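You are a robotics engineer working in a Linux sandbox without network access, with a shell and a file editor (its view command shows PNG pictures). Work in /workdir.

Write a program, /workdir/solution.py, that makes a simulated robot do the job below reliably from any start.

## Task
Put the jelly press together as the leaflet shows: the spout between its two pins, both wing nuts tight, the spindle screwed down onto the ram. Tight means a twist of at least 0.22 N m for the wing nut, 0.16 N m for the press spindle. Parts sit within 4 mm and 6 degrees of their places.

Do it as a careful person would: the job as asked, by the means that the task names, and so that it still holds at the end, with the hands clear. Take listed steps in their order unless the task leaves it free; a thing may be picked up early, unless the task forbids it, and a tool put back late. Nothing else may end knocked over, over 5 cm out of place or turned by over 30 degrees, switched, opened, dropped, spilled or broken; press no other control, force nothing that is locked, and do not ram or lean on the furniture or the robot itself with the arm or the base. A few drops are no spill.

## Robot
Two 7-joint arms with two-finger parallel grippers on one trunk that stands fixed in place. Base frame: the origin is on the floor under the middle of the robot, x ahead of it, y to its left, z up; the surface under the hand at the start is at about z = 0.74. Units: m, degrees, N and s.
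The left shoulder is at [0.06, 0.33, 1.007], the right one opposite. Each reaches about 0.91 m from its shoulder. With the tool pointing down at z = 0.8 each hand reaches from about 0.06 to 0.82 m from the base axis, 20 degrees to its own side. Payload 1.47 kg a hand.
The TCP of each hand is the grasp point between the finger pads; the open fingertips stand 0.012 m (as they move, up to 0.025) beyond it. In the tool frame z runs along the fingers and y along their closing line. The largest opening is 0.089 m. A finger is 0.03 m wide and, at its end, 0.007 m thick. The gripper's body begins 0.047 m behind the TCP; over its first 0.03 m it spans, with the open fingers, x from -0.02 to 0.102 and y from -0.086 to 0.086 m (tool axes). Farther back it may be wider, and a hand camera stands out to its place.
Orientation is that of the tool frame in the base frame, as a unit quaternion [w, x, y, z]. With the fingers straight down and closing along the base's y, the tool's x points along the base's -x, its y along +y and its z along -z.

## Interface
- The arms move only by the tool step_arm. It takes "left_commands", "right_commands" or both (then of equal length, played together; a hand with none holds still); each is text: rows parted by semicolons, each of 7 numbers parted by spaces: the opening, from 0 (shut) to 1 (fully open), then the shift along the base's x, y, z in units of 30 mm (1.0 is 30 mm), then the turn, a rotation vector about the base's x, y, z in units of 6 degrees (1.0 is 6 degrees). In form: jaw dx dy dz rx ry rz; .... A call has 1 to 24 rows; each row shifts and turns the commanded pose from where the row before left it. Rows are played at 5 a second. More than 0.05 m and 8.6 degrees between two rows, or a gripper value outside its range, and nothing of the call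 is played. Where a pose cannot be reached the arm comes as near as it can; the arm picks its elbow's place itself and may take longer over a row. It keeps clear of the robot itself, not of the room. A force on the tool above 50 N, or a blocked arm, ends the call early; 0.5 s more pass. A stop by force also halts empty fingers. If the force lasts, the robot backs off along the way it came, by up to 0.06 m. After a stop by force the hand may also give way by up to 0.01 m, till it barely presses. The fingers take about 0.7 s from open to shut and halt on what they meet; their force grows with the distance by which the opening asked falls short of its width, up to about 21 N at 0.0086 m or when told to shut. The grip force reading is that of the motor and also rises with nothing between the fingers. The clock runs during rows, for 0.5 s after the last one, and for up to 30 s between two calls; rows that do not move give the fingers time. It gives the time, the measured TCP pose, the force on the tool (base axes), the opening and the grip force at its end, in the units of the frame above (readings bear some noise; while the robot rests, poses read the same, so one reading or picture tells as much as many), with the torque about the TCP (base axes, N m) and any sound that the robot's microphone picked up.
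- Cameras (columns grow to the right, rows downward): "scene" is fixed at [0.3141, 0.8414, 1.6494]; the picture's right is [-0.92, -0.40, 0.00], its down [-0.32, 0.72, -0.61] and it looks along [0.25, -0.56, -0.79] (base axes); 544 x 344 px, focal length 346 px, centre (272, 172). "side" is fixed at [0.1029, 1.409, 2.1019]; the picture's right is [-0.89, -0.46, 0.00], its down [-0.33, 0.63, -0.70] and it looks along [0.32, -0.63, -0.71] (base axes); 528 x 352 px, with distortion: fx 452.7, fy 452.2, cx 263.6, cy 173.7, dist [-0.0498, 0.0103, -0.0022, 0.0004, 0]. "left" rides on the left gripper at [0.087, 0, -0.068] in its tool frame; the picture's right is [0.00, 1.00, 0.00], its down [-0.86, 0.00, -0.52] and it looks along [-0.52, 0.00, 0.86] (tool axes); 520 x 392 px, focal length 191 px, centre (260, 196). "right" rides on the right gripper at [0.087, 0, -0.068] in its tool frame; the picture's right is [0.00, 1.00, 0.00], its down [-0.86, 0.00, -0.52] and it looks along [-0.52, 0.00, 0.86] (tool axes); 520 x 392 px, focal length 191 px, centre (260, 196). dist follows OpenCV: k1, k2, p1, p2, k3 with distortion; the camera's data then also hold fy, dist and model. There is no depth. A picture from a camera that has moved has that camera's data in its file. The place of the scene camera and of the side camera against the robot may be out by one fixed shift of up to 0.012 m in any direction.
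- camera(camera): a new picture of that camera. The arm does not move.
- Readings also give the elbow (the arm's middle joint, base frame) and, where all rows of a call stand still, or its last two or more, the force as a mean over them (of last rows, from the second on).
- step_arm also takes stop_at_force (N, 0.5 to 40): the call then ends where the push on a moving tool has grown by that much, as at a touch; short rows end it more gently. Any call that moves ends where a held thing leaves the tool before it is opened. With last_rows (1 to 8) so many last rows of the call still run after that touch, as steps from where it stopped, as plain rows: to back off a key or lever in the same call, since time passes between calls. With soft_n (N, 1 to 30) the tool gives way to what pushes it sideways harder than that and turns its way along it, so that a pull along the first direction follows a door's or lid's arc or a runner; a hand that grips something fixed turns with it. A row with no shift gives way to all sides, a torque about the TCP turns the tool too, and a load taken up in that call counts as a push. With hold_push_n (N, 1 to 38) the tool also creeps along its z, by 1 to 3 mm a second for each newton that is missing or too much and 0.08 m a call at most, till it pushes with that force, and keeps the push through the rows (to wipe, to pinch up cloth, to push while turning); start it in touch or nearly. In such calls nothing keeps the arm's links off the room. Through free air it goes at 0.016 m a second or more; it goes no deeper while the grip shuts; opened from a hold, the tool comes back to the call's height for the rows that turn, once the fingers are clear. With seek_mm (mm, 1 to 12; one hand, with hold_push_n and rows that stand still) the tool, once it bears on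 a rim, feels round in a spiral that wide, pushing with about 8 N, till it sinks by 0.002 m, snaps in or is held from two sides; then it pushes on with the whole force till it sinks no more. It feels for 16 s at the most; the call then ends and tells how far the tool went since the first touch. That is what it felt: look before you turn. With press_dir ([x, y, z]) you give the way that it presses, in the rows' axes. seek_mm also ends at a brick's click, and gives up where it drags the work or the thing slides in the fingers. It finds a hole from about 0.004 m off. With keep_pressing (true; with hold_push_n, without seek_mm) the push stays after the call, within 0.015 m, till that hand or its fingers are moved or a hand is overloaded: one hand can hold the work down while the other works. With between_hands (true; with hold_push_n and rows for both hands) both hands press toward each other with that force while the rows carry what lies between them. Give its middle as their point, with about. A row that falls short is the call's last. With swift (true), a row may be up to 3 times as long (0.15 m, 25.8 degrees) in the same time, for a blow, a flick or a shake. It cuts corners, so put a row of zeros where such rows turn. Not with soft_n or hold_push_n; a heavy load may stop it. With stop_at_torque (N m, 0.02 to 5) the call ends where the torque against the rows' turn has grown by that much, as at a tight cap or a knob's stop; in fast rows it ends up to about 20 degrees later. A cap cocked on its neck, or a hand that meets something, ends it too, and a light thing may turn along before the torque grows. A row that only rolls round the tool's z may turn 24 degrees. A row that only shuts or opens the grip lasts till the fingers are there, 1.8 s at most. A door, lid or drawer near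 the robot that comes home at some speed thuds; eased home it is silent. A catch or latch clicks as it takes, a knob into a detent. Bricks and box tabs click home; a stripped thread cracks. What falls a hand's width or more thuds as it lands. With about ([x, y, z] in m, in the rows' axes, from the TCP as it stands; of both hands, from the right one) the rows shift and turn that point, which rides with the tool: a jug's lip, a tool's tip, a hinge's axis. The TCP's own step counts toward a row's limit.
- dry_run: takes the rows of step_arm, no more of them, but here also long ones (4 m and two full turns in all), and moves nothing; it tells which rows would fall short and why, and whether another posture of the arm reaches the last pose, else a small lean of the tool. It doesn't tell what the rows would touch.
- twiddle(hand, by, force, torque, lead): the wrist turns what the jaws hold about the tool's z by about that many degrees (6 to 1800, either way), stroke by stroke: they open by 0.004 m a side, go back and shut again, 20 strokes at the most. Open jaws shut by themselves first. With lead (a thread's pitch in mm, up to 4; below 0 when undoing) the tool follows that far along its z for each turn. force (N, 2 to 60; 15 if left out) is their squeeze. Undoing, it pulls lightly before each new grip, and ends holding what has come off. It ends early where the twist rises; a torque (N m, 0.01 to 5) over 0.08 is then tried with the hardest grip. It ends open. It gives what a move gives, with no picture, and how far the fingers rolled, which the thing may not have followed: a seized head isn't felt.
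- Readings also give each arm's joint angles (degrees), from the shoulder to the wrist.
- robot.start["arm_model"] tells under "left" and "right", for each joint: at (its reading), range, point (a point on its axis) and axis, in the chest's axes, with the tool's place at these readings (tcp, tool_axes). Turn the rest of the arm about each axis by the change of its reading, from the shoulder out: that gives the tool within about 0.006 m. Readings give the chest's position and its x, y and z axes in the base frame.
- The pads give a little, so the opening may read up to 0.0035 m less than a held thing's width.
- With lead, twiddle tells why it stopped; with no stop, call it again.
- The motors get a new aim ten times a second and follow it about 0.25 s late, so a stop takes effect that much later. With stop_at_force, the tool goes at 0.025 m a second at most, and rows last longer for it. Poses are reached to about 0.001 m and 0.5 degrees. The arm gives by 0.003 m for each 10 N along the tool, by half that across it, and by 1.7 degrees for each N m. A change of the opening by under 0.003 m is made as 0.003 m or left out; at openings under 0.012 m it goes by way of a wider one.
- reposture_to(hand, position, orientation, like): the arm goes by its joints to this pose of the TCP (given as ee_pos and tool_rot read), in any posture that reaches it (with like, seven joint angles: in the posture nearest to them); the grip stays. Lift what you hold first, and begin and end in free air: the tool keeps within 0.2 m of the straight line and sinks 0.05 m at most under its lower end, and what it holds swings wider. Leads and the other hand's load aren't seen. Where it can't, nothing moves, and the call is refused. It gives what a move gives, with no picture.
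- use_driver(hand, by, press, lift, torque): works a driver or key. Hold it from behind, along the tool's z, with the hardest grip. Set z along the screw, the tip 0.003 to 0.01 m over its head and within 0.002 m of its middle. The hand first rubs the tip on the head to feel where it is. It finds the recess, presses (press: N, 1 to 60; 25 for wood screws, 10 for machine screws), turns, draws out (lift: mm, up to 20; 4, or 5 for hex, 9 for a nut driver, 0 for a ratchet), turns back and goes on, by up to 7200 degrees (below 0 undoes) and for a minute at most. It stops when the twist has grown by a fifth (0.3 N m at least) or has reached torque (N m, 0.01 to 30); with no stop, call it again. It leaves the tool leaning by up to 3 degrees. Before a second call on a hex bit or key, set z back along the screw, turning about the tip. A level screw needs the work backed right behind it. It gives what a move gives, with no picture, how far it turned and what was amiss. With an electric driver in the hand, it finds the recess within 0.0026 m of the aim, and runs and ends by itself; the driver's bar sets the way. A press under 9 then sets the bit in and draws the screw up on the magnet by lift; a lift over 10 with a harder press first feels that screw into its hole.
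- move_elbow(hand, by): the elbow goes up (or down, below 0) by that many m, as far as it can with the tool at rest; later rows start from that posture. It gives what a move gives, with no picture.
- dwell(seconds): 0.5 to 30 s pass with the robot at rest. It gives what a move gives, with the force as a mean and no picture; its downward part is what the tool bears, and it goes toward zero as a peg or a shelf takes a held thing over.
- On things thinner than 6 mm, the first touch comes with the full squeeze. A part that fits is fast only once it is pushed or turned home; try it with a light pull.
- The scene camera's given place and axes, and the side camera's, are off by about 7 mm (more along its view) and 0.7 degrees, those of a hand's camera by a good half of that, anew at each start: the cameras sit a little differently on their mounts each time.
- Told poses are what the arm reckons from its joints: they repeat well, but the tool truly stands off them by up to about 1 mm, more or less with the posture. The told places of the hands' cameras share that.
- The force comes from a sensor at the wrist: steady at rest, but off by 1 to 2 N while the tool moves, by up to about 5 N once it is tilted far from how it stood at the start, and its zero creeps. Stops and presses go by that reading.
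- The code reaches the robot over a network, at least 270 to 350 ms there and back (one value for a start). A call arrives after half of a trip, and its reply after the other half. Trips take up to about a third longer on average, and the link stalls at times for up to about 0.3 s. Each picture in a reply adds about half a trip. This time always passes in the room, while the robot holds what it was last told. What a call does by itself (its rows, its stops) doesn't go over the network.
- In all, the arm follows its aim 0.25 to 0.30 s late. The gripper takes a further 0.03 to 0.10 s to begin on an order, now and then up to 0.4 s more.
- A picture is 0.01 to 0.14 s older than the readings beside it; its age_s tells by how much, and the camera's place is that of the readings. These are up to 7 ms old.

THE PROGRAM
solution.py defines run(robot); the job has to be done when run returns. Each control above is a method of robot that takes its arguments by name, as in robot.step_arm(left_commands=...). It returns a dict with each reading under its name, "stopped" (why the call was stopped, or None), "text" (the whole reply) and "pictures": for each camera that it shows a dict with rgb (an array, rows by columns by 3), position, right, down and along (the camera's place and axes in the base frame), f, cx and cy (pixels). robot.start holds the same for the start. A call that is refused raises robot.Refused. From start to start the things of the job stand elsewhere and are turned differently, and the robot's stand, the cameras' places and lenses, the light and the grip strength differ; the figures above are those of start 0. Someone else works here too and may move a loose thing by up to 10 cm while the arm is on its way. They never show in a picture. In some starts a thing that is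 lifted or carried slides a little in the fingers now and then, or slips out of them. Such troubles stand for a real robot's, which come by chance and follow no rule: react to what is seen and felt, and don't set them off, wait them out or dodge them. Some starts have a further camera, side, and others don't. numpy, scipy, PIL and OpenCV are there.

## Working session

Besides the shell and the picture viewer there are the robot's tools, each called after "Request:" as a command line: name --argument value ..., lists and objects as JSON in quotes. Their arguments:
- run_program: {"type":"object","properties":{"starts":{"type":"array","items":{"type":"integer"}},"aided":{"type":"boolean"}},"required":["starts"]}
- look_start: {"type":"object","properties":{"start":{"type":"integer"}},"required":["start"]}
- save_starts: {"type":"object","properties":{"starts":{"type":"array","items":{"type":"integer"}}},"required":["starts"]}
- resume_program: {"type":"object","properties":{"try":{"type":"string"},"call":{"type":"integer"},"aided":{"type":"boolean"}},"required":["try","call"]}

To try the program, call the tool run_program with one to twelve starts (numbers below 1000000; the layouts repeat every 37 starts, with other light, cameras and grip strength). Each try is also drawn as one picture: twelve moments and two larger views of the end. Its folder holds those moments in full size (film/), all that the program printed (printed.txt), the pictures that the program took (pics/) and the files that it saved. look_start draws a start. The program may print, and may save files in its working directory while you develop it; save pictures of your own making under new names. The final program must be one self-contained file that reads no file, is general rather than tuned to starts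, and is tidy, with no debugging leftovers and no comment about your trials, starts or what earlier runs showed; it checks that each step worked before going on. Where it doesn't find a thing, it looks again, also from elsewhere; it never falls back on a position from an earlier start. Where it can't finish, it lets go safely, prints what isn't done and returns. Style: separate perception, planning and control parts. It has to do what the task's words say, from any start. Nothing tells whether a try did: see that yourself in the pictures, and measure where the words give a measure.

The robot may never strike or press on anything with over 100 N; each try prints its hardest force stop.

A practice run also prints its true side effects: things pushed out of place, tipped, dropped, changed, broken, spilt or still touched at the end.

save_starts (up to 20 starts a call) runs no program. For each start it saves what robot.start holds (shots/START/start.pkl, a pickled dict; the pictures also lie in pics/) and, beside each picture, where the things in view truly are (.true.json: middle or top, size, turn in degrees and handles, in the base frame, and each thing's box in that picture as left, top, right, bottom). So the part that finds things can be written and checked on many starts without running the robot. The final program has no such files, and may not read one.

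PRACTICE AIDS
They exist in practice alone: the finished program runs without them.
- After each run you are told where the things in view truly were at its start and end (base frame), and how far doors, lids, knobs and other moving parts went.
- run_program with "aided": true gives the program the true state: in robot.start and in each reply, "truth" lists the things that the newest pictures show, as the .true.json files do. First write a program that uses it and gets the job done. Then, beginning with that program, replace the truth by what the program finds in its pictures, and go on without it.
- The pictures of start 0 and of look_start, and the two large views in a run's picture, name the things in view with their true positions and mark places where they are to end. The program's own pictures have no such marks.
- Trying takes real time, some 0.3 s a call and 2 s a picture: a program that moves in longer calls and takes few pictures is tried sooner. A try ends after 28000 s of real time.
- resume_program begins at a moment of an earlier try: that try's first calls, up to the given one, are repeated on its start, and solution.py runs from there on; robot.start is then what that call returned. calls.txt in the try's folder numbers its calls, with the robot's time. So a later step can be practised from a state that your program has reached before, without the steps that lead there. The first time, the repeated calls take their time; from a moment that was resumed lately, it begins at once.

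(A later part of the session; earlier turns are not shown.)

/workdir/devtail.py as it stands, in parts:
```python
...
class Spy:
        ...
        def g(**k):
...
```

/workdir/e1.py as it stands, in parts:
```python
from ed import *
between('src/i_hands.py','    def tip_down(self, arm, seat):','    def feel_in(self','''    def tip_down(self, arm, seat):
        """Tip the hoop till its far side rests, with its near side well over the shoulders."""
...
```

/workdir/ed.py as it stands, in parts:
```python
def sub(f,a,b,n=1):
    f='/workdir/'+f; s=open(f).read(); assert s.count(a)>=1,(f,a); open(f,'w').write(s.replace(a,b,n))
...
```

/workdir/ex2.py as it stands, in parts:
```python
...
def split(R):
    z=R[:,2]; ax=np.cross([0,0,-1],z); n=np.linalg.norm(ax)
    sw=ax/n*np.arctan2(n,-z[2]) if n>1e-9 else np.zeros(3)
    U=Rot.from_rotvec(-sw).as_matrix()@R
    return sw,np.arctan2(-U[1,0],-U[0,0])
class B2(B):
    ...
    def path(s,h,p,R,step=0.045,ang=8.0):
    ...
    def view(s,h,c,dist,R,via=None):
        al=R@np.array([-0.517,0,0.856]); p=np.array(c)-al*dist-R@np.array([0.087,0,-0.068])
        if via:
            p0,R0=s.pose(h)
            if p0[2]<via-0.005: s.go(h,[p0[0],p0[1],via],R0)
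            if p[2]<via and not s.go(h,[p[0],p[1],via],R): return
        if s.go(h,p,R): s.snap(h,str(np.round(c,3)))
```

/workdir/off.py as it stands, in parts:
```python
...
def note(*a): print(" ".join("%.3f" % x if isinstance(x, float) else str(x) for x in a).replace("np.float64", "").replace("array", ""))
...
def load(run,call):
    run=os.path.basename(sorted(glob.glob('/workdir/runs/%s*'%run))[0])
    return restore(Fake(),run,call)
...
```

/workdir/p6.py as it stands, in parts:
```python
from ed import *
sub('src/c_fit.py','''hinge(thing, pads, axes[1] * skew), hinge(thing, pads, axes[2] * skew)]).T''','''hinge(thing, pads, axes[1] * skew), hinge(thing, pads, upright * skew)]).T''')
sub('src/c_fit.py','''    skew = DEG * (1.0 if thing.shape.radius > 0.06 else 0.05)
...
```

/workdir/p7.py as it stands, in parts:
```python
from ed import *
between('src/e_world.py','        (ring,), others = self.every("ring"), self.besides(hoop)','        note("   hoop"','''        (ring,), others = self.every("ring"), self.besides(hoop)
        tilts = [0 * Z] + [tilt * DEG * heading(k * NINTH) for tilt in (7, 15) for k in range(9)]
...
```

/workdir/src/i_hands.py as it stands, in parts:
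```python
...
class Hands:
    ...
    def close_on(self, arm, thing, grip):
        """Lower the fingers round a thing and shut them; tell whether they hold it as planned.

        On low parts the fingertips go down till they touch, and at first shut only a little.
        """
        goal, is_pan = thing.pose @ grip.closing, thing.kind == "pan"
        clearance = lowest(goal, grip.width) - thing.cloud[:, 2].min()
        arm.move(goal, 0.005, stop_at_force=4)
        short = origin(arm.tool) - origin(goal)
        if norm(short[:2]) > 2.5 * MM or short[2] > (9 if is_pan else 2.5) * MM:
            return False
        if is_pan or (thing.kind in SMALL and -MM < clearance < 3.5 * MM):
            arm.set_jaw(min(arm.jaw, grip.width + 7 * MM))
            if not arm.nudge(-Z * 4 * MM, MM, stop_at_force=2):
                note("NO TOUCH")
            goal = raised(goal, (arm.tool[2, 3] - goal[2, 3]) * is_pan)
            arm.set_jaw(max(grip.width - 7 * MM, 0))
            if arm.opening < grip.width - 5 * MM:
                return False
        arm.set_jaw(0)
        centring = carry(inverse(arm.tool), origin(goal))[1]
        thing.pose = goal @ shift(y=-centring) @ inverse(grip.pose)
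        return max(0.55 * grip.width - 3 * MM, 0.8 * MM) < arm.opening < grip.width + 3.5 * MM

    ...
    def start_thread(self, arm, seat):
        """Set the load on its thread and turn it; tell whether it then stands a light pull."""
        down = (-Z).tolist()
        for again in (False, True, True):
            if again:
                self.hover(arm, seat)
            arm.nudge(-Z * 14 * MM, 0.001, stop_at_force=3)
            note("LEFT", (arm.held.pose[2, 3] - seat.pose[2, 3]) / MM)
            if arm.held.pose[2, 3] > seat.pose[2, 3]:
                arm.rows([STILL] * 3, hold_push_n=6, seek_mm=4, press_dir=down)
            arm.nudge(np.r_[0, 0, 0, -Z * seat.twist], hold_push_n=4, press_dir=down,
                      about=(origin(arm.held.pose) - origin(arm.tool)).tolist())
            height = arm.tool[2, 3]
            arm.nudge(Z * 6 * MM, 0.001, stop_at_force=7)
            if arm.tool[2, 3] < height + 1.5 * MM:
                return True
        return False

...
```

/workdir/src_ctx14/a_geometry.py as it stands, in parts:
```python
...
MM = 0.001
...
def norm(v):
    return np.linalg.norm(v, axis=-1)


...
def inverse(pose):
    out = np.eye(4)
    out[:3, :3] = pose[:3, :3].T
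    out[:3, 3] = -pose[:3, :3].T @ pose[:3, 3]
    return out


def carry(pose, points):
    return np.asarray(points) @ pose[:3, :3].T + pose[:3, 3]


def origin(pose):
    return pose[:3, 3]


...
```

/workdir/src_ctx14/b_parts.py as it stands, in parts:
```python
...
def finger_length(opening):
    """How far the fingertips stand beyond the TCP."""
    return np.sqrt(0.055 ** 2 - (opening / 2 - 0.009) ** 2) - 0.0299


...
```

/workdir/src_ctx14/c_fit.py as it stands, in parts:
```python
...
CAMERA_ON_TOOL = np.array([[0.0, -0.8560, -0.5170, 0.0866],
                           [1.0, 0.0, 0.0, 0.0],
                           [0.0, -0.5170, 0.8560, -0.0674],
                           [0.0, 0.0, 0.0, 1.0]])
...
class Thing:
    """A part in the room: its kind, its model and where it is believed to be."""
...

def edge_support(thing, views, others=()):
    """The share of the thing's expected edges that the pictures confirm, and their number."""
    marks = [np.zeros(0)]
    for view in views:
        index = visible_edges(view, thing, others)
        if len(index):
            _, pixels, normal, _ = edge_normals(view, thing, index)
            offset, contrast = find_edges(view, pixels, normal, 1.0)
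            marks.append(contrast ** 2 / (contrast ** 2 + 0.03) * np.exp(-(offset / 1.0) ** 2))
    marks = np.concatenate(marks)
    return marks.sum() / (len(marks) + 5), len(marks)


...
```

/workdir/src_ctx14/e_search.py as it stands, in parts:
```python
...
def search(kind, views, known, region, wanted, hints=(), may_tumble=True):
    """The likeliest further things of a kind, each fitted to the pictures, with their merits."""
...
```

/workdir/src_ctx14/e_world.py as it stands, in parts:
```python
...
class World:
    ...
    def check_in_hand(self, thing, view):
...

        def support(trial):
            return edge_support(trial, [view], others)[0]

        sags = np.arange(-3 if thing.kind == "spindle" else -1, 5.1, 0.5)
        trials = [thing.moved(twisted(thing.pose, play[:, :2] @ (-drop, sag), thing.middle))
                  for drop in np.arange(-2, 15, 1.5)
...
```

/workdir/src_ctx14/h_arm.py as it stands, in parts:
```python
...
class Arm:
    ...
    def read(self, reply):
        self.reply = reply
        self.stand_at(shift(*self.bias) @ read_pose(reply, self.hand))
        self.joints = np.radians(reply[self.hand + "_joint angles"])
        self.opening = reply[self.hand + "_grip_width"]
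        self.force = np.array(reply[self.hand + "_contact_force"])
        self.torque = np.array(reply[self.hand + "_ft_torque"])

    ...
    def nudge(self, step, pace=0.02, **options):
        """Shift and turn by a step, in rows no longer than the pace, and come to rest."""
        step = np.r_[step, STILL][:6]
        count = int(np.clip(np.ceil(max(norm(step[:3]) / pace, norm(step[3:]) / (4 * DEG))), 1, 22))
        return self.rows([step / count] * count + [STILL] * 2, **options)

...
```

```bash
cd /workdir && sed -n 872,945p runs/064_start412/log.txt | cut -c1-215
```

```text
[670 114s] twist 0.000 22.400 62.991
[671 114s]    . l 5x[ 0.  0.  0. -0.  0. -4.]  p [570.9 139.2 952.3] F [0.0, 0.1, 0.7] T [0.08, -0.05, 0.09] w23.5 g2  
[671 114s] twist 0.090 23.500 59.296
[672 114s]    . l 5x[ 0.  0.  0. -0.  0. -4.]  p [570.8 138.9 952.3] F [-0.4, -0.6, 0.8] T [0.1, -0.07, 0.05] w23.5 g1  
[672 114s] twist 0.050 23.500 54.979
[673 114s]    . l 5x[ 0.  0.  0.  0.  0. -4.]  p [570.9 138.8 952.3] F [-0.2, -0.4, 0.7] T [0.07, -0.05, 0.01] w22.4 g0  
[673 114s] twist 0.010 22.400 51.145
[674 114s]    . l 5x[ 0.  0.  0.  0.  0. -4.]  p [570.5 138.6 952.5] F [-0.2, -0.4, 0.7] T [0.08, -0.04, 0.01] w23.2 g1  
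[674 114s] twist 0.010 23.200 47.066
[675 114s]    . l 5x[ 0.  0.  0.  0.  0. -4.]  p [570.8 139.1 952.6] F [0.6, 0.3, 0.7] T [0.07, -0.01, 0.66] w24.4 g18  
[675 114s] twist 0.660 24.400 44.284
[676 114s]    . l 1x[0. 0. 0. 0. 0. 0.]  p [570.4 138.6 952.5] F [0.6, -1.7, 0.7] T [0.05, -0.02, 0.11] w24.1 g2 stopped in row 1 (left hand): the held thing left the tool; the commanded pose is now the measured one
[677 114s]    . l 5x[ 0.  0.  0.  0.  0. -4.]  p [570.8 139.1 952.5] F [0.1, -1.0, 0.6] T [0.05, -0.06, 0.71] w25.5 g19  
[677 114s] twist 0.710 25.500 40.800
[678 114s]    . l 1x[0. 0. 0. 0. 0. 0.]  p [570.8 139.1 952.5] F [0.9, 0.1, 0.7] T [0.01, -0.02, 0.73] w25.2 g19  
[679 114s]    . l 1x[0. 0. 0. 0. 0. 0.]  p [570.8 139.1 952.5] F [0.3, -0.8, 0.8] T [0.07, -0.05, 0.65] w24.9 g18  
[680 114s]    . l 1x[0. 0. 0. 0. 0. 0.]  p [570.8 139.1 952.5] F [1.0, 0.1, 0.8] T [-0.03, 0.01, 0.7] w24.4 g17  
[681 114s]    . l 3x[0. 0. 0. 0. 0. 0.]  p [570.4 138.7 952.3] F [-0.1, -0.6, 0.8] T [0.09, -0.02, 0.01] w54.9 g0  
[682 114s]    . l 7x[ 0.  0. 35.  0.  0.  0.]  p [570.5 138.8 987.4] F [-0.1, -0.5, 1.1] T [0.09, -0.03, 0.01] w54.9 g0  
[682 114s] TIGHT nut True -0.157
[682 114s] CHECKPOINT ['nut']
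[683 120s]    . l 21x[-270.5  411.6   92.3    0.1   -0.   -68.9]  p [ 299.9  549.8 1079.7] F [0.0, -0.6, 0.9] T [0.09, -0.02, 0.01] w54.3 g0  
[684 120s]    . l 2x[ 0.2  0.6  0.   0.   0.1 -0.1] {'stop_at_force': 10} p [ 300.4  550.8 1080.6] F [-0.1, -0.5, 0.8] T [0.08, -0.03, 0.0] w54.9 g0  
[684 120s] TAKE right nut [ 0.348 -0.162  0.748] tilt 97 lean 27 width 0.045 opening 0.067
[685 120s]    . r 14x[ 46.3 389.8   0.  -29.    6.   50.2]  p [ 347.9 -159.6 1080. ] F [-1.1, 0.9, 1.1] T [-0.08, -0.1, 0.06] w66.9 g0  
[686 120s] confirm nut 0.530 [0.033 0.115 0.   ] 0.530 [0.012 0.221 0.   ] [ 0.     0.    -0.037]
[687 120s]    . r 3x[-0.4 -0.5  0.  -0.  -0.   0.1]  p [ 347.6 -160.6 1079.9] F [-1.0, 0.8, 1.2] T [-0.05, -0.09, 0.05] w66.9 g0  
[688 120s]    . r 16x[  -0.1    0.5 -285.6   -0.1   -0.1    0. ] {'stop_at_force': 10} p [ 346.9 -160.   794.8] F [-1.1, 0.7, 1.3] T [-0.03, -0.1, 0.06] w66.9 g0  
[689 120s] confirm nut 0.440 [-0.199  0.146  0.   ] 0.580 [-1.532  1.596  0.   ] [0.    0.    2.694]
[690 120s]    . r 3x[-0.9  1.5 -4.5 -0.  -0.   2.8]  p [ 345.9 -159.   791.2] F [-0.7, 0.7, 1.3] T [-0.02, -0.05, 0.03] w66.9 g0  
[691 120s]    . r 6x[  0.1   0.5 -17.5  -0.    0.   -0.3] {'stop_at_force': 4} p [ 346.3 -158.6  773.2] F [-0.8, 0.8, 1.4] T [-0.03, -0.06, 0.04] w66.9 g0  
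[692 120s]    . r 3x[0. 0. 0. 0. 0. 0.]  p [ 347.8 -157.2  775.8] F [-0.9, 0.6, 1.3] T [-0.02, -0.07, 0.04] w35.6 g0 stopped in row 1 (right hand): the force on the tool passed its limit at 50 N (the readings are fr
[693 120s]    . r 9x[ 0.  0. 30.  0.  0.  0.] {'stop_at_force': 8} p [ 347.8 -157.3  805.7] F [-0.8, 1.2, 1.2] T [-0.09, -0.06, 0.03] w0.0 g13  
[693 120s] LOST the nut slipped out of the fingers
[693 120s] CHECKPOINT ['nut']
[694 120s]    . r 15x[  0.    0.  254.2   0.    0.    0. ]  p [ 347.6 -156.8 1060.8] F [-0.9, 0.9, 1.2] T [-0.07, -0.07, 0.04] w0.0 g13  
[695 120s]    . r reposture_to {'position': [0.3476, -0.1568, 1.0608], 'orientation': [0.189, 0.597, 0.768, -0.137], 'like': [47.834059681202326, -18.747907346630054, 0.0, 121.75455349709772, -22.77783741250251, 91.
[695 120s] relaxed right [ 48. -19.  -1. 122. -23.  92. -54.]
[696 120s]    . r 19x[   0.5   17.1 -223.3   27.     4.4  -13.7]  p [ 348.  -139.9  837.1] F [-0.8, 0.8, 1.0] T [-0.14, -0.09, -0.01] w88.5 g0  
[698 120s]    . r 17x[-19.6 -19.9   0.1  -0.    0.1  89.9]  p [ 328.6 -160.4  837.4] F [-0.5, 0.9, 1.2] T [-0.13, -0.05, 0.0] w88.5 g0  
[700 121s]    . r 22x[  10.7  -10.9   29.7   -0.1    0.1 -150. ]  p [ 339.1 -170.   867.3] F [-0.6, 0.8, 0.9] T [-0.12, -0.06, 0.0] w88.5 g0  
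[701 121s]    . r 19x[   8.8   -9.9  -29.8   -0.2    0.1 -119.8]  p [ 347.2 -179.5  837.3] F [-0.8, 0.9, 0.7] T [-0.15, -0.09, -0.01] w88.5 g0  
[703 121s]    . r 17x[21.2 19.7  0.1 -0.2  0.1 89.7]  p [ 368.6 -160.4  837.4] F [-0.4, 0.7, 0.9] T [-0.11, -0.02, -0.01] w88.5 g0  
[704 122s] found nut [((0.64), ([ 0.359, -0.176,  0.748]), 97)]
[705 127s]    . r 22x[ -51.4 -292.4  242.6    0.2    0.2   37.5]  p [ 317.1 -453.3 1080.4] F [-0.6, 1.6, 0.8] T [-0.24, -0.05, 0.0] w88.5 g0  
[706 127s]    . r 4x[-17.1 -97.   -0.4  -0.2   0.1  12.7]  p [ 300.5 -550.2 1080.5] F [-0.6, 1.0, 0.8] T [-0.15, -0.07, -0.01] w88.5 g0  
[707 127s]    . r 2x[-0.5 -0.1 -0.5  0.3  0.1 -0.3] {'stop_at_force': 10} p [ 299.7 -549.6 1080.2] F [-0.6, 0.9, 0.9] T [-0.15, -0.06, -0.01] w88.5 g0  
[708 127s]    . r 3x[0. 0. 0. 0. 0. 0.]  p [ 299.7 -549.6 1080.1] F [-0.7, 1.0, 0.6] T [-0.17, -0.08, -0.01] w88.5 g0  
[709 127s]    . r reposture_to {'position': [0.2997, -0.5496, 1.0801], 'orientation': [-0.002, 0.907, 0.421, -0.003], 'like': [-42.24481609222968, -29.525573246038466, 0.0, 125.81588813460732, -0.22592832314802308, 
[709 127s] relaxed right [-40. -30.  -2. 126.  -1.  84. -91.]
[709 127s] TAKE left nut [ 0.359 -0.176  0.748] tilt 97 lean 14 width 0.045 opening 0.067
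[710 127s]    . l 23x[  55.5 -723.6    0.   -13.9   11.8   93.3]  p [ 355.1 -174.5 1080.3] F [-0.3, -0.5, 1.3] T [0.13, -0.05, 0.01] w66.4 g0  
[711 127s] confirm nut 0.640 [-0.211 -0.592  0.   ] 0.660 [-0.271 -0.988  0.   ] [ 0.    -0.     0.174]
[712 127s]    . l 3x[ 1.   1.   0.   0.  -0.1 -0.1]  p [ 355.9 -172.8 1080.5] F [-0.2, -0.4, 1.0] T [0.11, -0.04, 0.01] w66.9 g0  
[713 127s]    . l 16x[   0.2   -0.7 -281.6    0.    -0.1   -0.2] {'stop_at_force': 10} p [ 356.1 -173.5  798.3] F [-0.3, -0.8, 1.1] T [0.17, -0.07, 0.02] w66.4 g0  
[714 127s] confirm nut 0.560 [0.378 0.325 0.   ] 0.590 [0.61  0.534 0.   ] [ 0.    -0.     0.219]
[715 127s]    . l 3x[ 0.1  0.8 -3.3  0.  -0.   0.5]  p [ 356.  -172.7  795.1] F [-0.3, -0.9, 0.9] T [0.17, -0.06, 0.01] w66.4 g0  
[716 127s]    . l 8x[  0.2  -0.  -26.3   0.   -0.1  -0. ] {'stop_at_force': 4} p [ 356.1 -172.7  768.7] F [-0.1, -0.8, 0.9] T [0.17, -0.03, 0.0] w66.9 g0  
[717 127s]    . l 3x[0. 0. 0. 0. 0. 0.]  p [ 356.4 -173.4  769.9] F [0.1, -1.4, 2.9] T [0.13, -0.05, 0.02] w19.9 g24 stopped in row 3 (left hand): the held thing left the tool; the commanded pose is now the measured
[718 127s]    . l 3x[0. 0. 0. 0. 0. 0.]  p [ 356.6 -173.4  770.2] F [-0.1, -0.8, 1.1] T [0.16, -0.02, 0.0] w66.9 g0  
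[719 127s]    . l 6x[ 0.   0.  30.2  0.   0.   0. ]  p [ 356.2 -173.6  800.1] F [0.0, -0.6, 0.8] T [0.12, -0.01, -0.01] w66.9 g0  
[719 127s] LOST the nut was not gripped well
[719 127s] CHECKPOINT ['nut']
[720 127s]    . l 15x[  0.    0.  259.7   0.    0.    0. ]  p [ 356.6 -173.5 1060.2] F [-0.4, -0.7, 0.8] T [0.14, -0.08, 0.02] w66.9 g0  
[721 127s]    . l reposture_to {'position': [0.3566, -0.1735, 1.0602], 'orientation': [0.112, 0.919, 0.375, -0.043], 'like': [56.903078789146164, 11.239771711539928, 0.0, 91.35860081654062, 7.927126525039079, 65.844
[721 127s] relaxed left [56. 11.  1. 91.  8. 66. 99.]
[722 127s]    . l 23x[-56.8 723.8  19.5  14.  -11.  -93.3]  p [ 299.7  551.5 1079.5] F [0.1, -1.1, 0.9] T [0.17, -0.01, 0.0] w66.9 g0  
[723 127s]    . l 2x[ 0.4 -0.8  0.3  0.1 -0.  -0.2] {'stop_at_force': 10} p [ 300.5  550.1 1079.7] F [0.2, -0.7, 0.9] T [0.12, 0.01, 0.01] w66.9 g0  
[724 127s]    . l 3x[0. 0. 0. 0. 0. 0.]  p [ 300.5  550.1 1079.7] F [0.2, -0.8, 0.9] T [0.13, 0.0, 0.0] w66.9 g0  
[725 127s]    . l reposture_to {'position': [0.3005, 0.5501, 1.0797], 'orientation': [0.0, 0.906, -0.424, 0.0], 'like': [-42.45813323512016, -29.681503542416813, 0.0, 126.03937036671964, 0.006393927302107457, 83.647
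[725 127s] relaxed left [-40. -30.  -2. 126.  -1.  84. -92.]
[726 127s]    . r 22x[  59.5  392.6 -167.2    0.1   -0.3   40.4]  p [ 359.2 -157.1  912.7] F [-1.1, 1.4, 0.9] T [-0.22, -0.12, 0.0] w88.5 g0  
[727 127s]    . r 5x[  0.1   0.4 -74.4  -0.2  -0.2   0. ]  p [ 359.3 -156.9  838.2] F [-0.8, 1.4, 0.7] T [-0.22, -0.09, -0.01] w88.5 g0  
[729 127s]    . r 14x[  0.    0.  221.8   0.    0.    0. ]  p [ 359.7 -157.  1060.1] F [-0.7, 1.1, 0.8] T [-0.18, -0.07, -0.01] w88.5 g0  
```

```bash
cd /workdir && cat > st2.py <<'E'
import glob,re,sys,collections
S=collections.defaultdict(lambda: collections.Counter())
for f in sorted(glob.glob('runs/0[56]*/log.txt')):
    if int(f[5:8])<int(sys.argv[1]): continue
    cur=None
    for l in open(f):
        m=re.search(r'TAKE \w+ (\w+) .* tilt (\d+) lean (\d+) width ([\d.]+)',l)
        if m:
            if cur: S[cur]['ok']+=1
            cur=(m[1],'lying' if int(m[2])>30 else 'up',m[4], 'L%d'%(int(m[3])//20*20))
        elif cur and 'LOST' in l:
            S[cur][re.sub(r'.*LOST the \w+ ','',l.strip())[:14]]+=1; cur=None
        elif cur and 'CHECKPOINT' in l:
            S[cur]['ok']+=1; cur=None
for k in sorted(S): print(*k, dict(S[k]))
E
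python st2.py 50
```

```text
hoop lying 0.004 L20 {'was not grippe': 1}
hoop up 0.004 L0 {'was not grippe': 9, 'ok': 24, 'does not look ': 2, 'slipped out of': 1, 'is not where i': 2}
hoop up 0.004 L20 {'was not grippe': 1, 'ok': 2}
hoop up 0.007 L20 {'ok': 2, 'was not grippe': 1}
hoop up 0.007 L40 {'ok': 8, 'slipped out of': 2}
nut lying 0.022 L0 {'ok': 13}
nut lying 0.045 L0 {'ok': 12, 'slipped out of': 1, 'was not grippe': 1}
nut lying 0.045 L20 {'ok': 8, 'slipped out of': 2}
nut lying 0.045 L40 {'slipped out of': 1, 'ok': 1}
nut up 0.003 L0 {'ok': 48, 'slipped out of': 2, 'was not grippe': 1, 'does not go in': 2, 'is not where i': 1}
nut up 0.003 L20 {'ok': 1}
nut up 0.045 L0 {'ok': 7}
pan up 0.006 L0 {'ok': 30, 'does not go in': 1, 'is not where i': 1}
ram up 0.031 L0 {'ok': 34, 'does not look ': 1, 'does not go in': 14}
ram up 0.031 L20 {'ok': 12}
ring up 0.024 L0 {'is not where i': 3, 'ok': 29, 'does not go in': 1}
spindle lying 0.015 L0 {'ok': 4}
spindle lying 0.015 L20 {'was not grippe': 1, 'ok': 1}
spindle lying 0.015 L40 {'ok': 2}
spindle lying 0.050 L40 {'ok': 6}
spindle lying 0.052 L20 {'does not go in': 1}
spindle lying 0.052 L40 {'ok': 1}
spindle lying 0.053 L0 {'ok': 1}
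spindle lying 0.053 L20 {'ok': 5, 'is not where i': 1}
spindle lying 0.053 L40 {'ok': 7}
spindle up 0.050 L0 {'ok': 2}
spindle up 0.050 L20 {'ok': 5}
spindle up 0.050 L40 {'ok': 1}
spindle up 0.052 L0 {'ok': 1}
spindle up 0.052 L20 {'ok': 1}
stave lying 0.012 L0 {'ok': 4}
stave lying 0.012 L20 {'ok': 3}
stave lying 0.012 L40 {'ok': 4, 'slipped out of': 1}
stave lying 0.027 L20 {'slipped out of': 1, 'ok': 1}
stave lying 0.031 L0 {'ok': 2}
stave lying 0.031 L20 {'ok': 2}
stave lying 0.031 L40 {'ok': 4}
stave up 0.006 L0 {'ok': 9, 'is not where i': 2}
stave up 0.012 L0 {'ok': 245, 'arm did not ar': 1, 'is not where i': 2, 'slipped out of': 1, 'does not look ': 1}
stave up 0.012 L20 {'ok': 7}
stave up 0.027 L0 {'ok': 2}
stave up 0.027 L20 {'ok': 2}
stave up 0.031 L0 {'ok': 60}
stave up 0.031 L20 {'ok': 3}
washer lying 0.022 L0 {'ok': 1}
washer up 0.022 L0 {'ok': 78, 'is not where i': 2, 'does not look ': 1}
washer up 0.022 L20 {'ok': 2}
yoke up 0.035 L0 {'ok': 27, 'is not where i': 1, 'slipped out of': 1}
```

```bash
cd /workdir && cat > st3.py <<'E'
import glob,re,sys,collections
for f in sorted(glob.glob('runs/0[56]*/log.txt')):
    L=open(f).read().split('\n')
    for i,l in enumerate(L):
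        m=re.search(r'TAKE \w+ (nut) .* tilt (\d+) lean (\d+) width (0.045|0.022|0.012)',l)
        if m:
            ws=[];res='ok'
            for x in L[i+1:i+45]:
                if 'CHECKPOINT' in x or 'TAKE' in x: break
                if 'LOST' in x: res=x.split('LOST')[1][:22]; break
                w=re.search(r'3x\[0. 0. 0. 0. 0. 0.\].* w([\d.]+) g(\d+)',x)
                if w and len(ws)<3: ws.append(w[1]+'/'+w[2])
            print(f[5:17],m[2],m[3],m[4],ws,res)
E
python st3.py
```

```text
054_start370 96 0 0.045 ['51.8/0', '45.4/20', '45.4/21'] ok
054_start370 100 0 0.022 ['28.8/0', '24.0/16', '24.0/17'] ok
054_start370 99 0 0.022 ['29.1/0', '23.7/20', '23.7/20'] ok
054_start370 100 0 0.022 ['29.1/0', '24.0/20', '24.0/21'] ok
054_start370 101 0 0.022 ['29.1/0', '23.7/20', '23.7/21'] ok
054_start370 98 0 0.022 ['28.8/0', '24.0/17', '24.0/17'] ok
054_start370 101 0 0.022 ['28.8/0', '24.0/17', '24.0/17'] ok
054_start370 100 0 0.022 ['29.1/0', '23.7/20', '23.7/21'] ok
054_start370 102 0 0.022 ['28.8/0', '24.0/18', '24.0/18'] ok
054_start370 117 10 0.045 ['46.1/21', '54.7/0'] ok
054_start370 99 0 0.022 ['28.8/0', '24.0/21', '24.0/20'] ok
054_start370 116 10 0.045 ['46.1/21', '54.4/0'] ok
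054_start370 98 0 0.022 ['28.8/0', '24.0/18', '24.0/17'] ok
054_start370 100 0 0.022 ['28.8/0', '24.0/17', '24.0/17'] ok
054_start370 101 0 0.022 ['29.4/0', '24.0/21', '24.0/21'] ok
054_start381 100 20 0.045 ['51.5/0', '45.4/28', '45.4/27'] ok
054_start381 133 16 0.045 ['46.1/28', '54.4/0'] ok
054_start381 99 10 0.045 ['51.5/0', '46.1/27', '46.1/27'] ok
054_start393 0 0 0.045 ['45.6/28', '45.6/28', '54.0/0'] ok
061_start407 99 10 0.045 ['27.6/28']  the nut slipped out o
061_start407 99 20 0.045 ['52.2/0', '45.8/27', '45.8/27'] ok
061_start413 101 20 0.045 ['52.1/0', '45.9/27', '45.9/27'] ok
061_start430 0 0 0.045 ['45.5/28', '45.5/28', '53.9/0'] ok
061_start440 0 0 0.045 ['45.8/28', '45.8/28', '54.2/0'] ok
061_start440 102 20 0.045 ['52.2/0', '45.8/17', '45.8/27'] ok
061_start443 101 20 0.045 ['52.0/0', '46.0/21', '46.0/21'] ok
064_start408 97 29 0.045 ['51.6/0', '44.4/16', '44.4/26'] ok
064_start408 0 0 0.045 ['45.6/27', '45.6/27', '54.3/0'] ok
064_start409 103 16 0.045 ['46.0/28', '54.2/0'] ok
064_start410 101 13 0.045 ['46.1/28', '54.5/0', '88.3/0'] ok
064_start411 100 10 0.045 ['51.5/0', '46.0/19', '45.6/24'] ok
064_start411 0 0 0.045 ['45.6/24', '46.0/24', '55.4/0'] ok
064_start412 97 27 0.045 ['35.6/0']  the nut slipped out o
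064_start412 97 14 0.045 ['19.9/24', '66.9/0']  the nut was not gripp
064_start412 97 10 0.045 ['51.5/0', '45.9/24', '45.9/23'] ok
064_start416 0 0 0.045 ['46.0/28', '45.6/28', '54.4/0'] ok
064_start416 133 10 0.022 ['16.8/28', '21.6/0'] ok
064_start416 103 20 0.045 ['51.6/0', '46.0/28', '46.0/27'] ok
064_start418 99 20 0.045 ['52.0/0', '45.6/19', '45.6/24'] ok
064_start418 127 14 0.045 ['46.1/24', '54.4/0'] ok
064_start418 117 55 0.045 ['41.9/24']  the nut slipped out o
064_start418 100 46 0.045 ['51.5/0', '43.2/19', '43.2/24'] ok
064_start422 97 14 0.045 ['46.0/28', '54.4/0'] ok
064_start425 98 10 0.045 ['52.1/0', '46.0/24', '46.0/24'] ok
064_start425 104 37 0.045 ['52.1/0', '45.2/18', '45.2/24']  the nut slipped out o
064_start425 0 10 0.045 ['45.6/24', '54.3/0'] ok
```

```bash
cd /workdir && cat > /tmp/e.py <<'E'
exec(open('/workdir/ed.py').read())
sub('src/c_fit.py','''def edge_support(thing, views, others=()):''','''def bite(thing, view):
    """How deep a thing reaches in between the fingers."""
    x, y, z = carry(inverse(view.tool), thing.cloud).T
    between = (abs(x) < 0.015) & (abs(y) < view.opening / 2 + 2 * MM)
    return finger_length(view.opening) - z[between].min(initial=1)


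def edge_support(thing, views, others=()):''')
sub('src/e_world.py','''        def support(trial):
            return edge_support(trial, [view], others)[0]

        sags''','''        def support(trial):
            return edge_support(trial, [view], others)[0] * (bite(trial, view) > least_bite)

        least_bite = min(2 * MM, bite(thing, view) - MM)
        sags''')
sub('src/i_hands.py','''            arm.nudge(-Z * 14 * MM, 0.001, stop_at_force=3)''','''            arm.nudge(-Z * 20 * MM, 0.001, stop_at_force=3)''')
sub('src/i_hands.py','''            if not arm.nudge(-Z * 4 * MM, MM, stop_at_force=2):
                note("NO TOUCH")
''','''            arm.nudge(-Z * 4 * MM, MM, stop_at_force=2)
''')
E
python /tmp/e.py; sed -n 88,122p src/g_grips.py; cat off.py
```

```text
    The pan hangs with its far side down; held level, its weight would pry the fingers apart.
    """
    near = unit(origin(tool) * (1, 1, 0))
    far = near * (SHAPES[kind].corners @ near).min()
    angles = np.arange(0, 36 if kind == "pan" else 1, 5) * DEG
    return [turned_about(far, np.cross(near, Z) * angle) for angle in angles]


# How a part goes in: on what it sits, and where; its height over its seat when it may first
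# touch, and when it is let go; how far it is turned so that its thread takes.
Fitting = namedtuple("Fitting", "base spots entry release twist", defaults=(0, 0))
FITTINGS = {
    "stand": Fitting("stand", [np.eye(4)], 0),
    "pan": Fitting("stand", [place(0, 0, PLATE, -90 * DEG)], 11 * MM),
    "ring": Fitting("pan", [shift(z=4 * MM)], 8 * MM),
    "stave": Fitting("ring", [turn(Z * NINTH * k) @ place(SOCKET, 0, 4 * MM, 90 * DEG)
                              for k in range(9)], 14 * MM),
    "hoop": Fitting("ring", [shift(z=81.5 * MM)], 18 * MM, 11.5 * MM),
    "ram": Fitting("ring", [shift(z=18 * MM)], 81.3 * MM),
    "yoke": Fitting("stand", [shift(z=POST_TOP)], 30 * MM),
    "washer": Fitting("stand", [shift(x, 0, POST_TOP + 16 * MM) for x in (POST, -POST)],
                      14 * MM, 4 * MM),
    "nut": Fitting("washer", [shift(z=11 * MM)], 3 * MM, twist=45 * DEG),
    "spindle": Fitting("yoke", [shift(z=19 * MM)], 3 * MM, twist=45 * DEG),
}

# How a threaded part is driven home: its pitch and its travel; the height on it at which the
# fingertips work and their opening as they drive and as they go back; the angle of a stroke, and
# how much of it is play; the twist, in N m, that it is given.
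Thread = namedtuple("Thread", "pitch travel height drive back stroke play twist")
THREADS = {
    "nut": Thread(1.25 * MM, 7.4 * MM, 8 * MM, 23 * MM, 55 * MM, 190 * DEG, 10 * DEG, 0.38),
    "spindle": Thread(5 * MM, 24.5 * MM, 58 * MM, 0, 60 * MM, 240 * DEG, 0, 0.3),
}
"""offline restore of a checkpoint"""
import os,sys
os.makedirs('/tmp/off',exist_ok=True); os.chdir('/tmp/off')
import glob
exec(''.join(open(f).read() for f in sorted(glob.glob('/workdir/src/*.py')))+open('/workdir/devtail.py').read())
def note(*a): print(" ".join("%.3f" % x if isinstance(x, float) else str(x) for x in a).replace("np.float64", "").replace("array", ""))
class Fake:
    Refused=Exception; start=None
def load(run,call):
    run=os.path.basename(sorted(glob.glob('/workdir/runs/%s*'%run))[0])
    return restore(Fake(),run,call)
def getview(run,c):
    d=sorted(glob.glob('/workdir/runs/%s*'%run))[0]; m=pickle.load(open(f'{d}/v_{c}.pkl','rb'))
    L=Lens(); L.error=m['lens']; L.table=m.get('table',L.table); t=m['told']
    return View(dict(rgb=cv2.imdecode(m['png'],1)[...,::-1],f=m['focal'],cx=m['centre'][0]+.5,cy=m['centre'][1]+.5,right=t[:3,0],down=t[:3,1],along=t[:3,2],position=t[:3,3]),L,m['opening'])
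def getviews(run,a,b):
    d=sorted(glob.glob('/workdir/runs/%s*'%run))[0]
    return [getview(run,c) for c in range(a,b+1) if os.path.exists(f'{d}/v_{c}.pkl')]
```

```bash
cd /workdir && export OMP_NUM_THREADS=1 && cat > t30.py <<'E'
exec(open('/workdir/off.py').read())
import re
res={}
for d in sorted(glob.glob('/workdir/runs/064_*')+glob.glob('/workdir/runs/061_*')):
    for l in open(d+'/log.txt'):
        m=re.match(r'\[(\d+) \d+s\] inhand (\w+) ',l)
        if not m or not os.path.exists(f'{d}/v_{m[1]}.pkl'): continue
        v=pickle.load(open(f'{d}/v_{m[1]}.pkl','rb'))
        class V: pass
        w=V(); w.tool=v['told']@inverse(CAMERA_ON_TOOL); w.opening=v['opening']
        ts=[Thing(k,p) for k,p in v.get('after',v['things']) if k==m[2]]
        t=min(ts,key=lambda t:norm(t.middle-origin(w.tool)))
        res.setdefault(m[2],[]).append((bite(t,w)/MM,os.path.basename(d),m[1]))
for k,r in res.items():
    b=np.array([x[0] for x in r]); print(k,len(b),np.percentile(b,[0,2,10,50,100]).round(1),[(round(x[0],1),x[1][-3:],x[2]) for x in r if -500<x[0]<2.5][:14])
E
python t30.py
```

```text
pan 85 [-7.3  8.5  8.8 15.2 17.9] [(np.float64(-7.3), '408', '154')]
ring 84 [1.7 1.8 8.  8.6 9.7] [(np.float64(1.8), '408', '308'), (np.float64(1.8), '408', '311'), (np.float64(1.7), '408', '314'), (np.float64(1.7), '408', '317')]
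stave 898 [ 3.7  9.8 26.5 39.9 73. ] []
hoop 92 [ 6.6  6.6  7.   7.5 14.6] []
ram 132 [18.3 24.1 28.8 30.  31.8] []
yoke 76 [20.4 20.4 20.6 21.4 22.4] []
washer 224 [0.4 2.6 3.2 6.3 8.3] [(np.float64(0.4), '425', '683'), (np.float64(2.2), '425', '685')]
nut 259 [-52.4 -40.5  -0.7   9.   20.2] [(np.float64(1.1), '407', '635'), (np.float64(-0.4), '407', '638'), (np.float64(-5.6), '411', '833'), (np.float64(-5.6), '411', '836'), (np.float64(-20.3), '411', '839'), (np.float64(-31.8), '411', '845'), (np.float64(-31.9), '411', '848'), (np.float64(-40.5), '411', '851'), (np.float64(-40.4), '411', '857'), (np.float64(-40.5), '411', '860'), (np.float64(-48.4), '411', '863'), (np.float64(-52.4), '411', '869'), (np.float64(-52.4), '411', '872'), (np.float64(-52.4), '411', '875')]
spindle 108 [14.9 15.  15.8 25.4 35.4] []
```

```bash
cd /workdir && sed -i 's/least_bite = min(2 \* MM, bite/least_bite = min(1.5 * MM, bite/' src/e_world.py && ./build.sh && cp -r src src_ctx16
```

```text
(no output)
```

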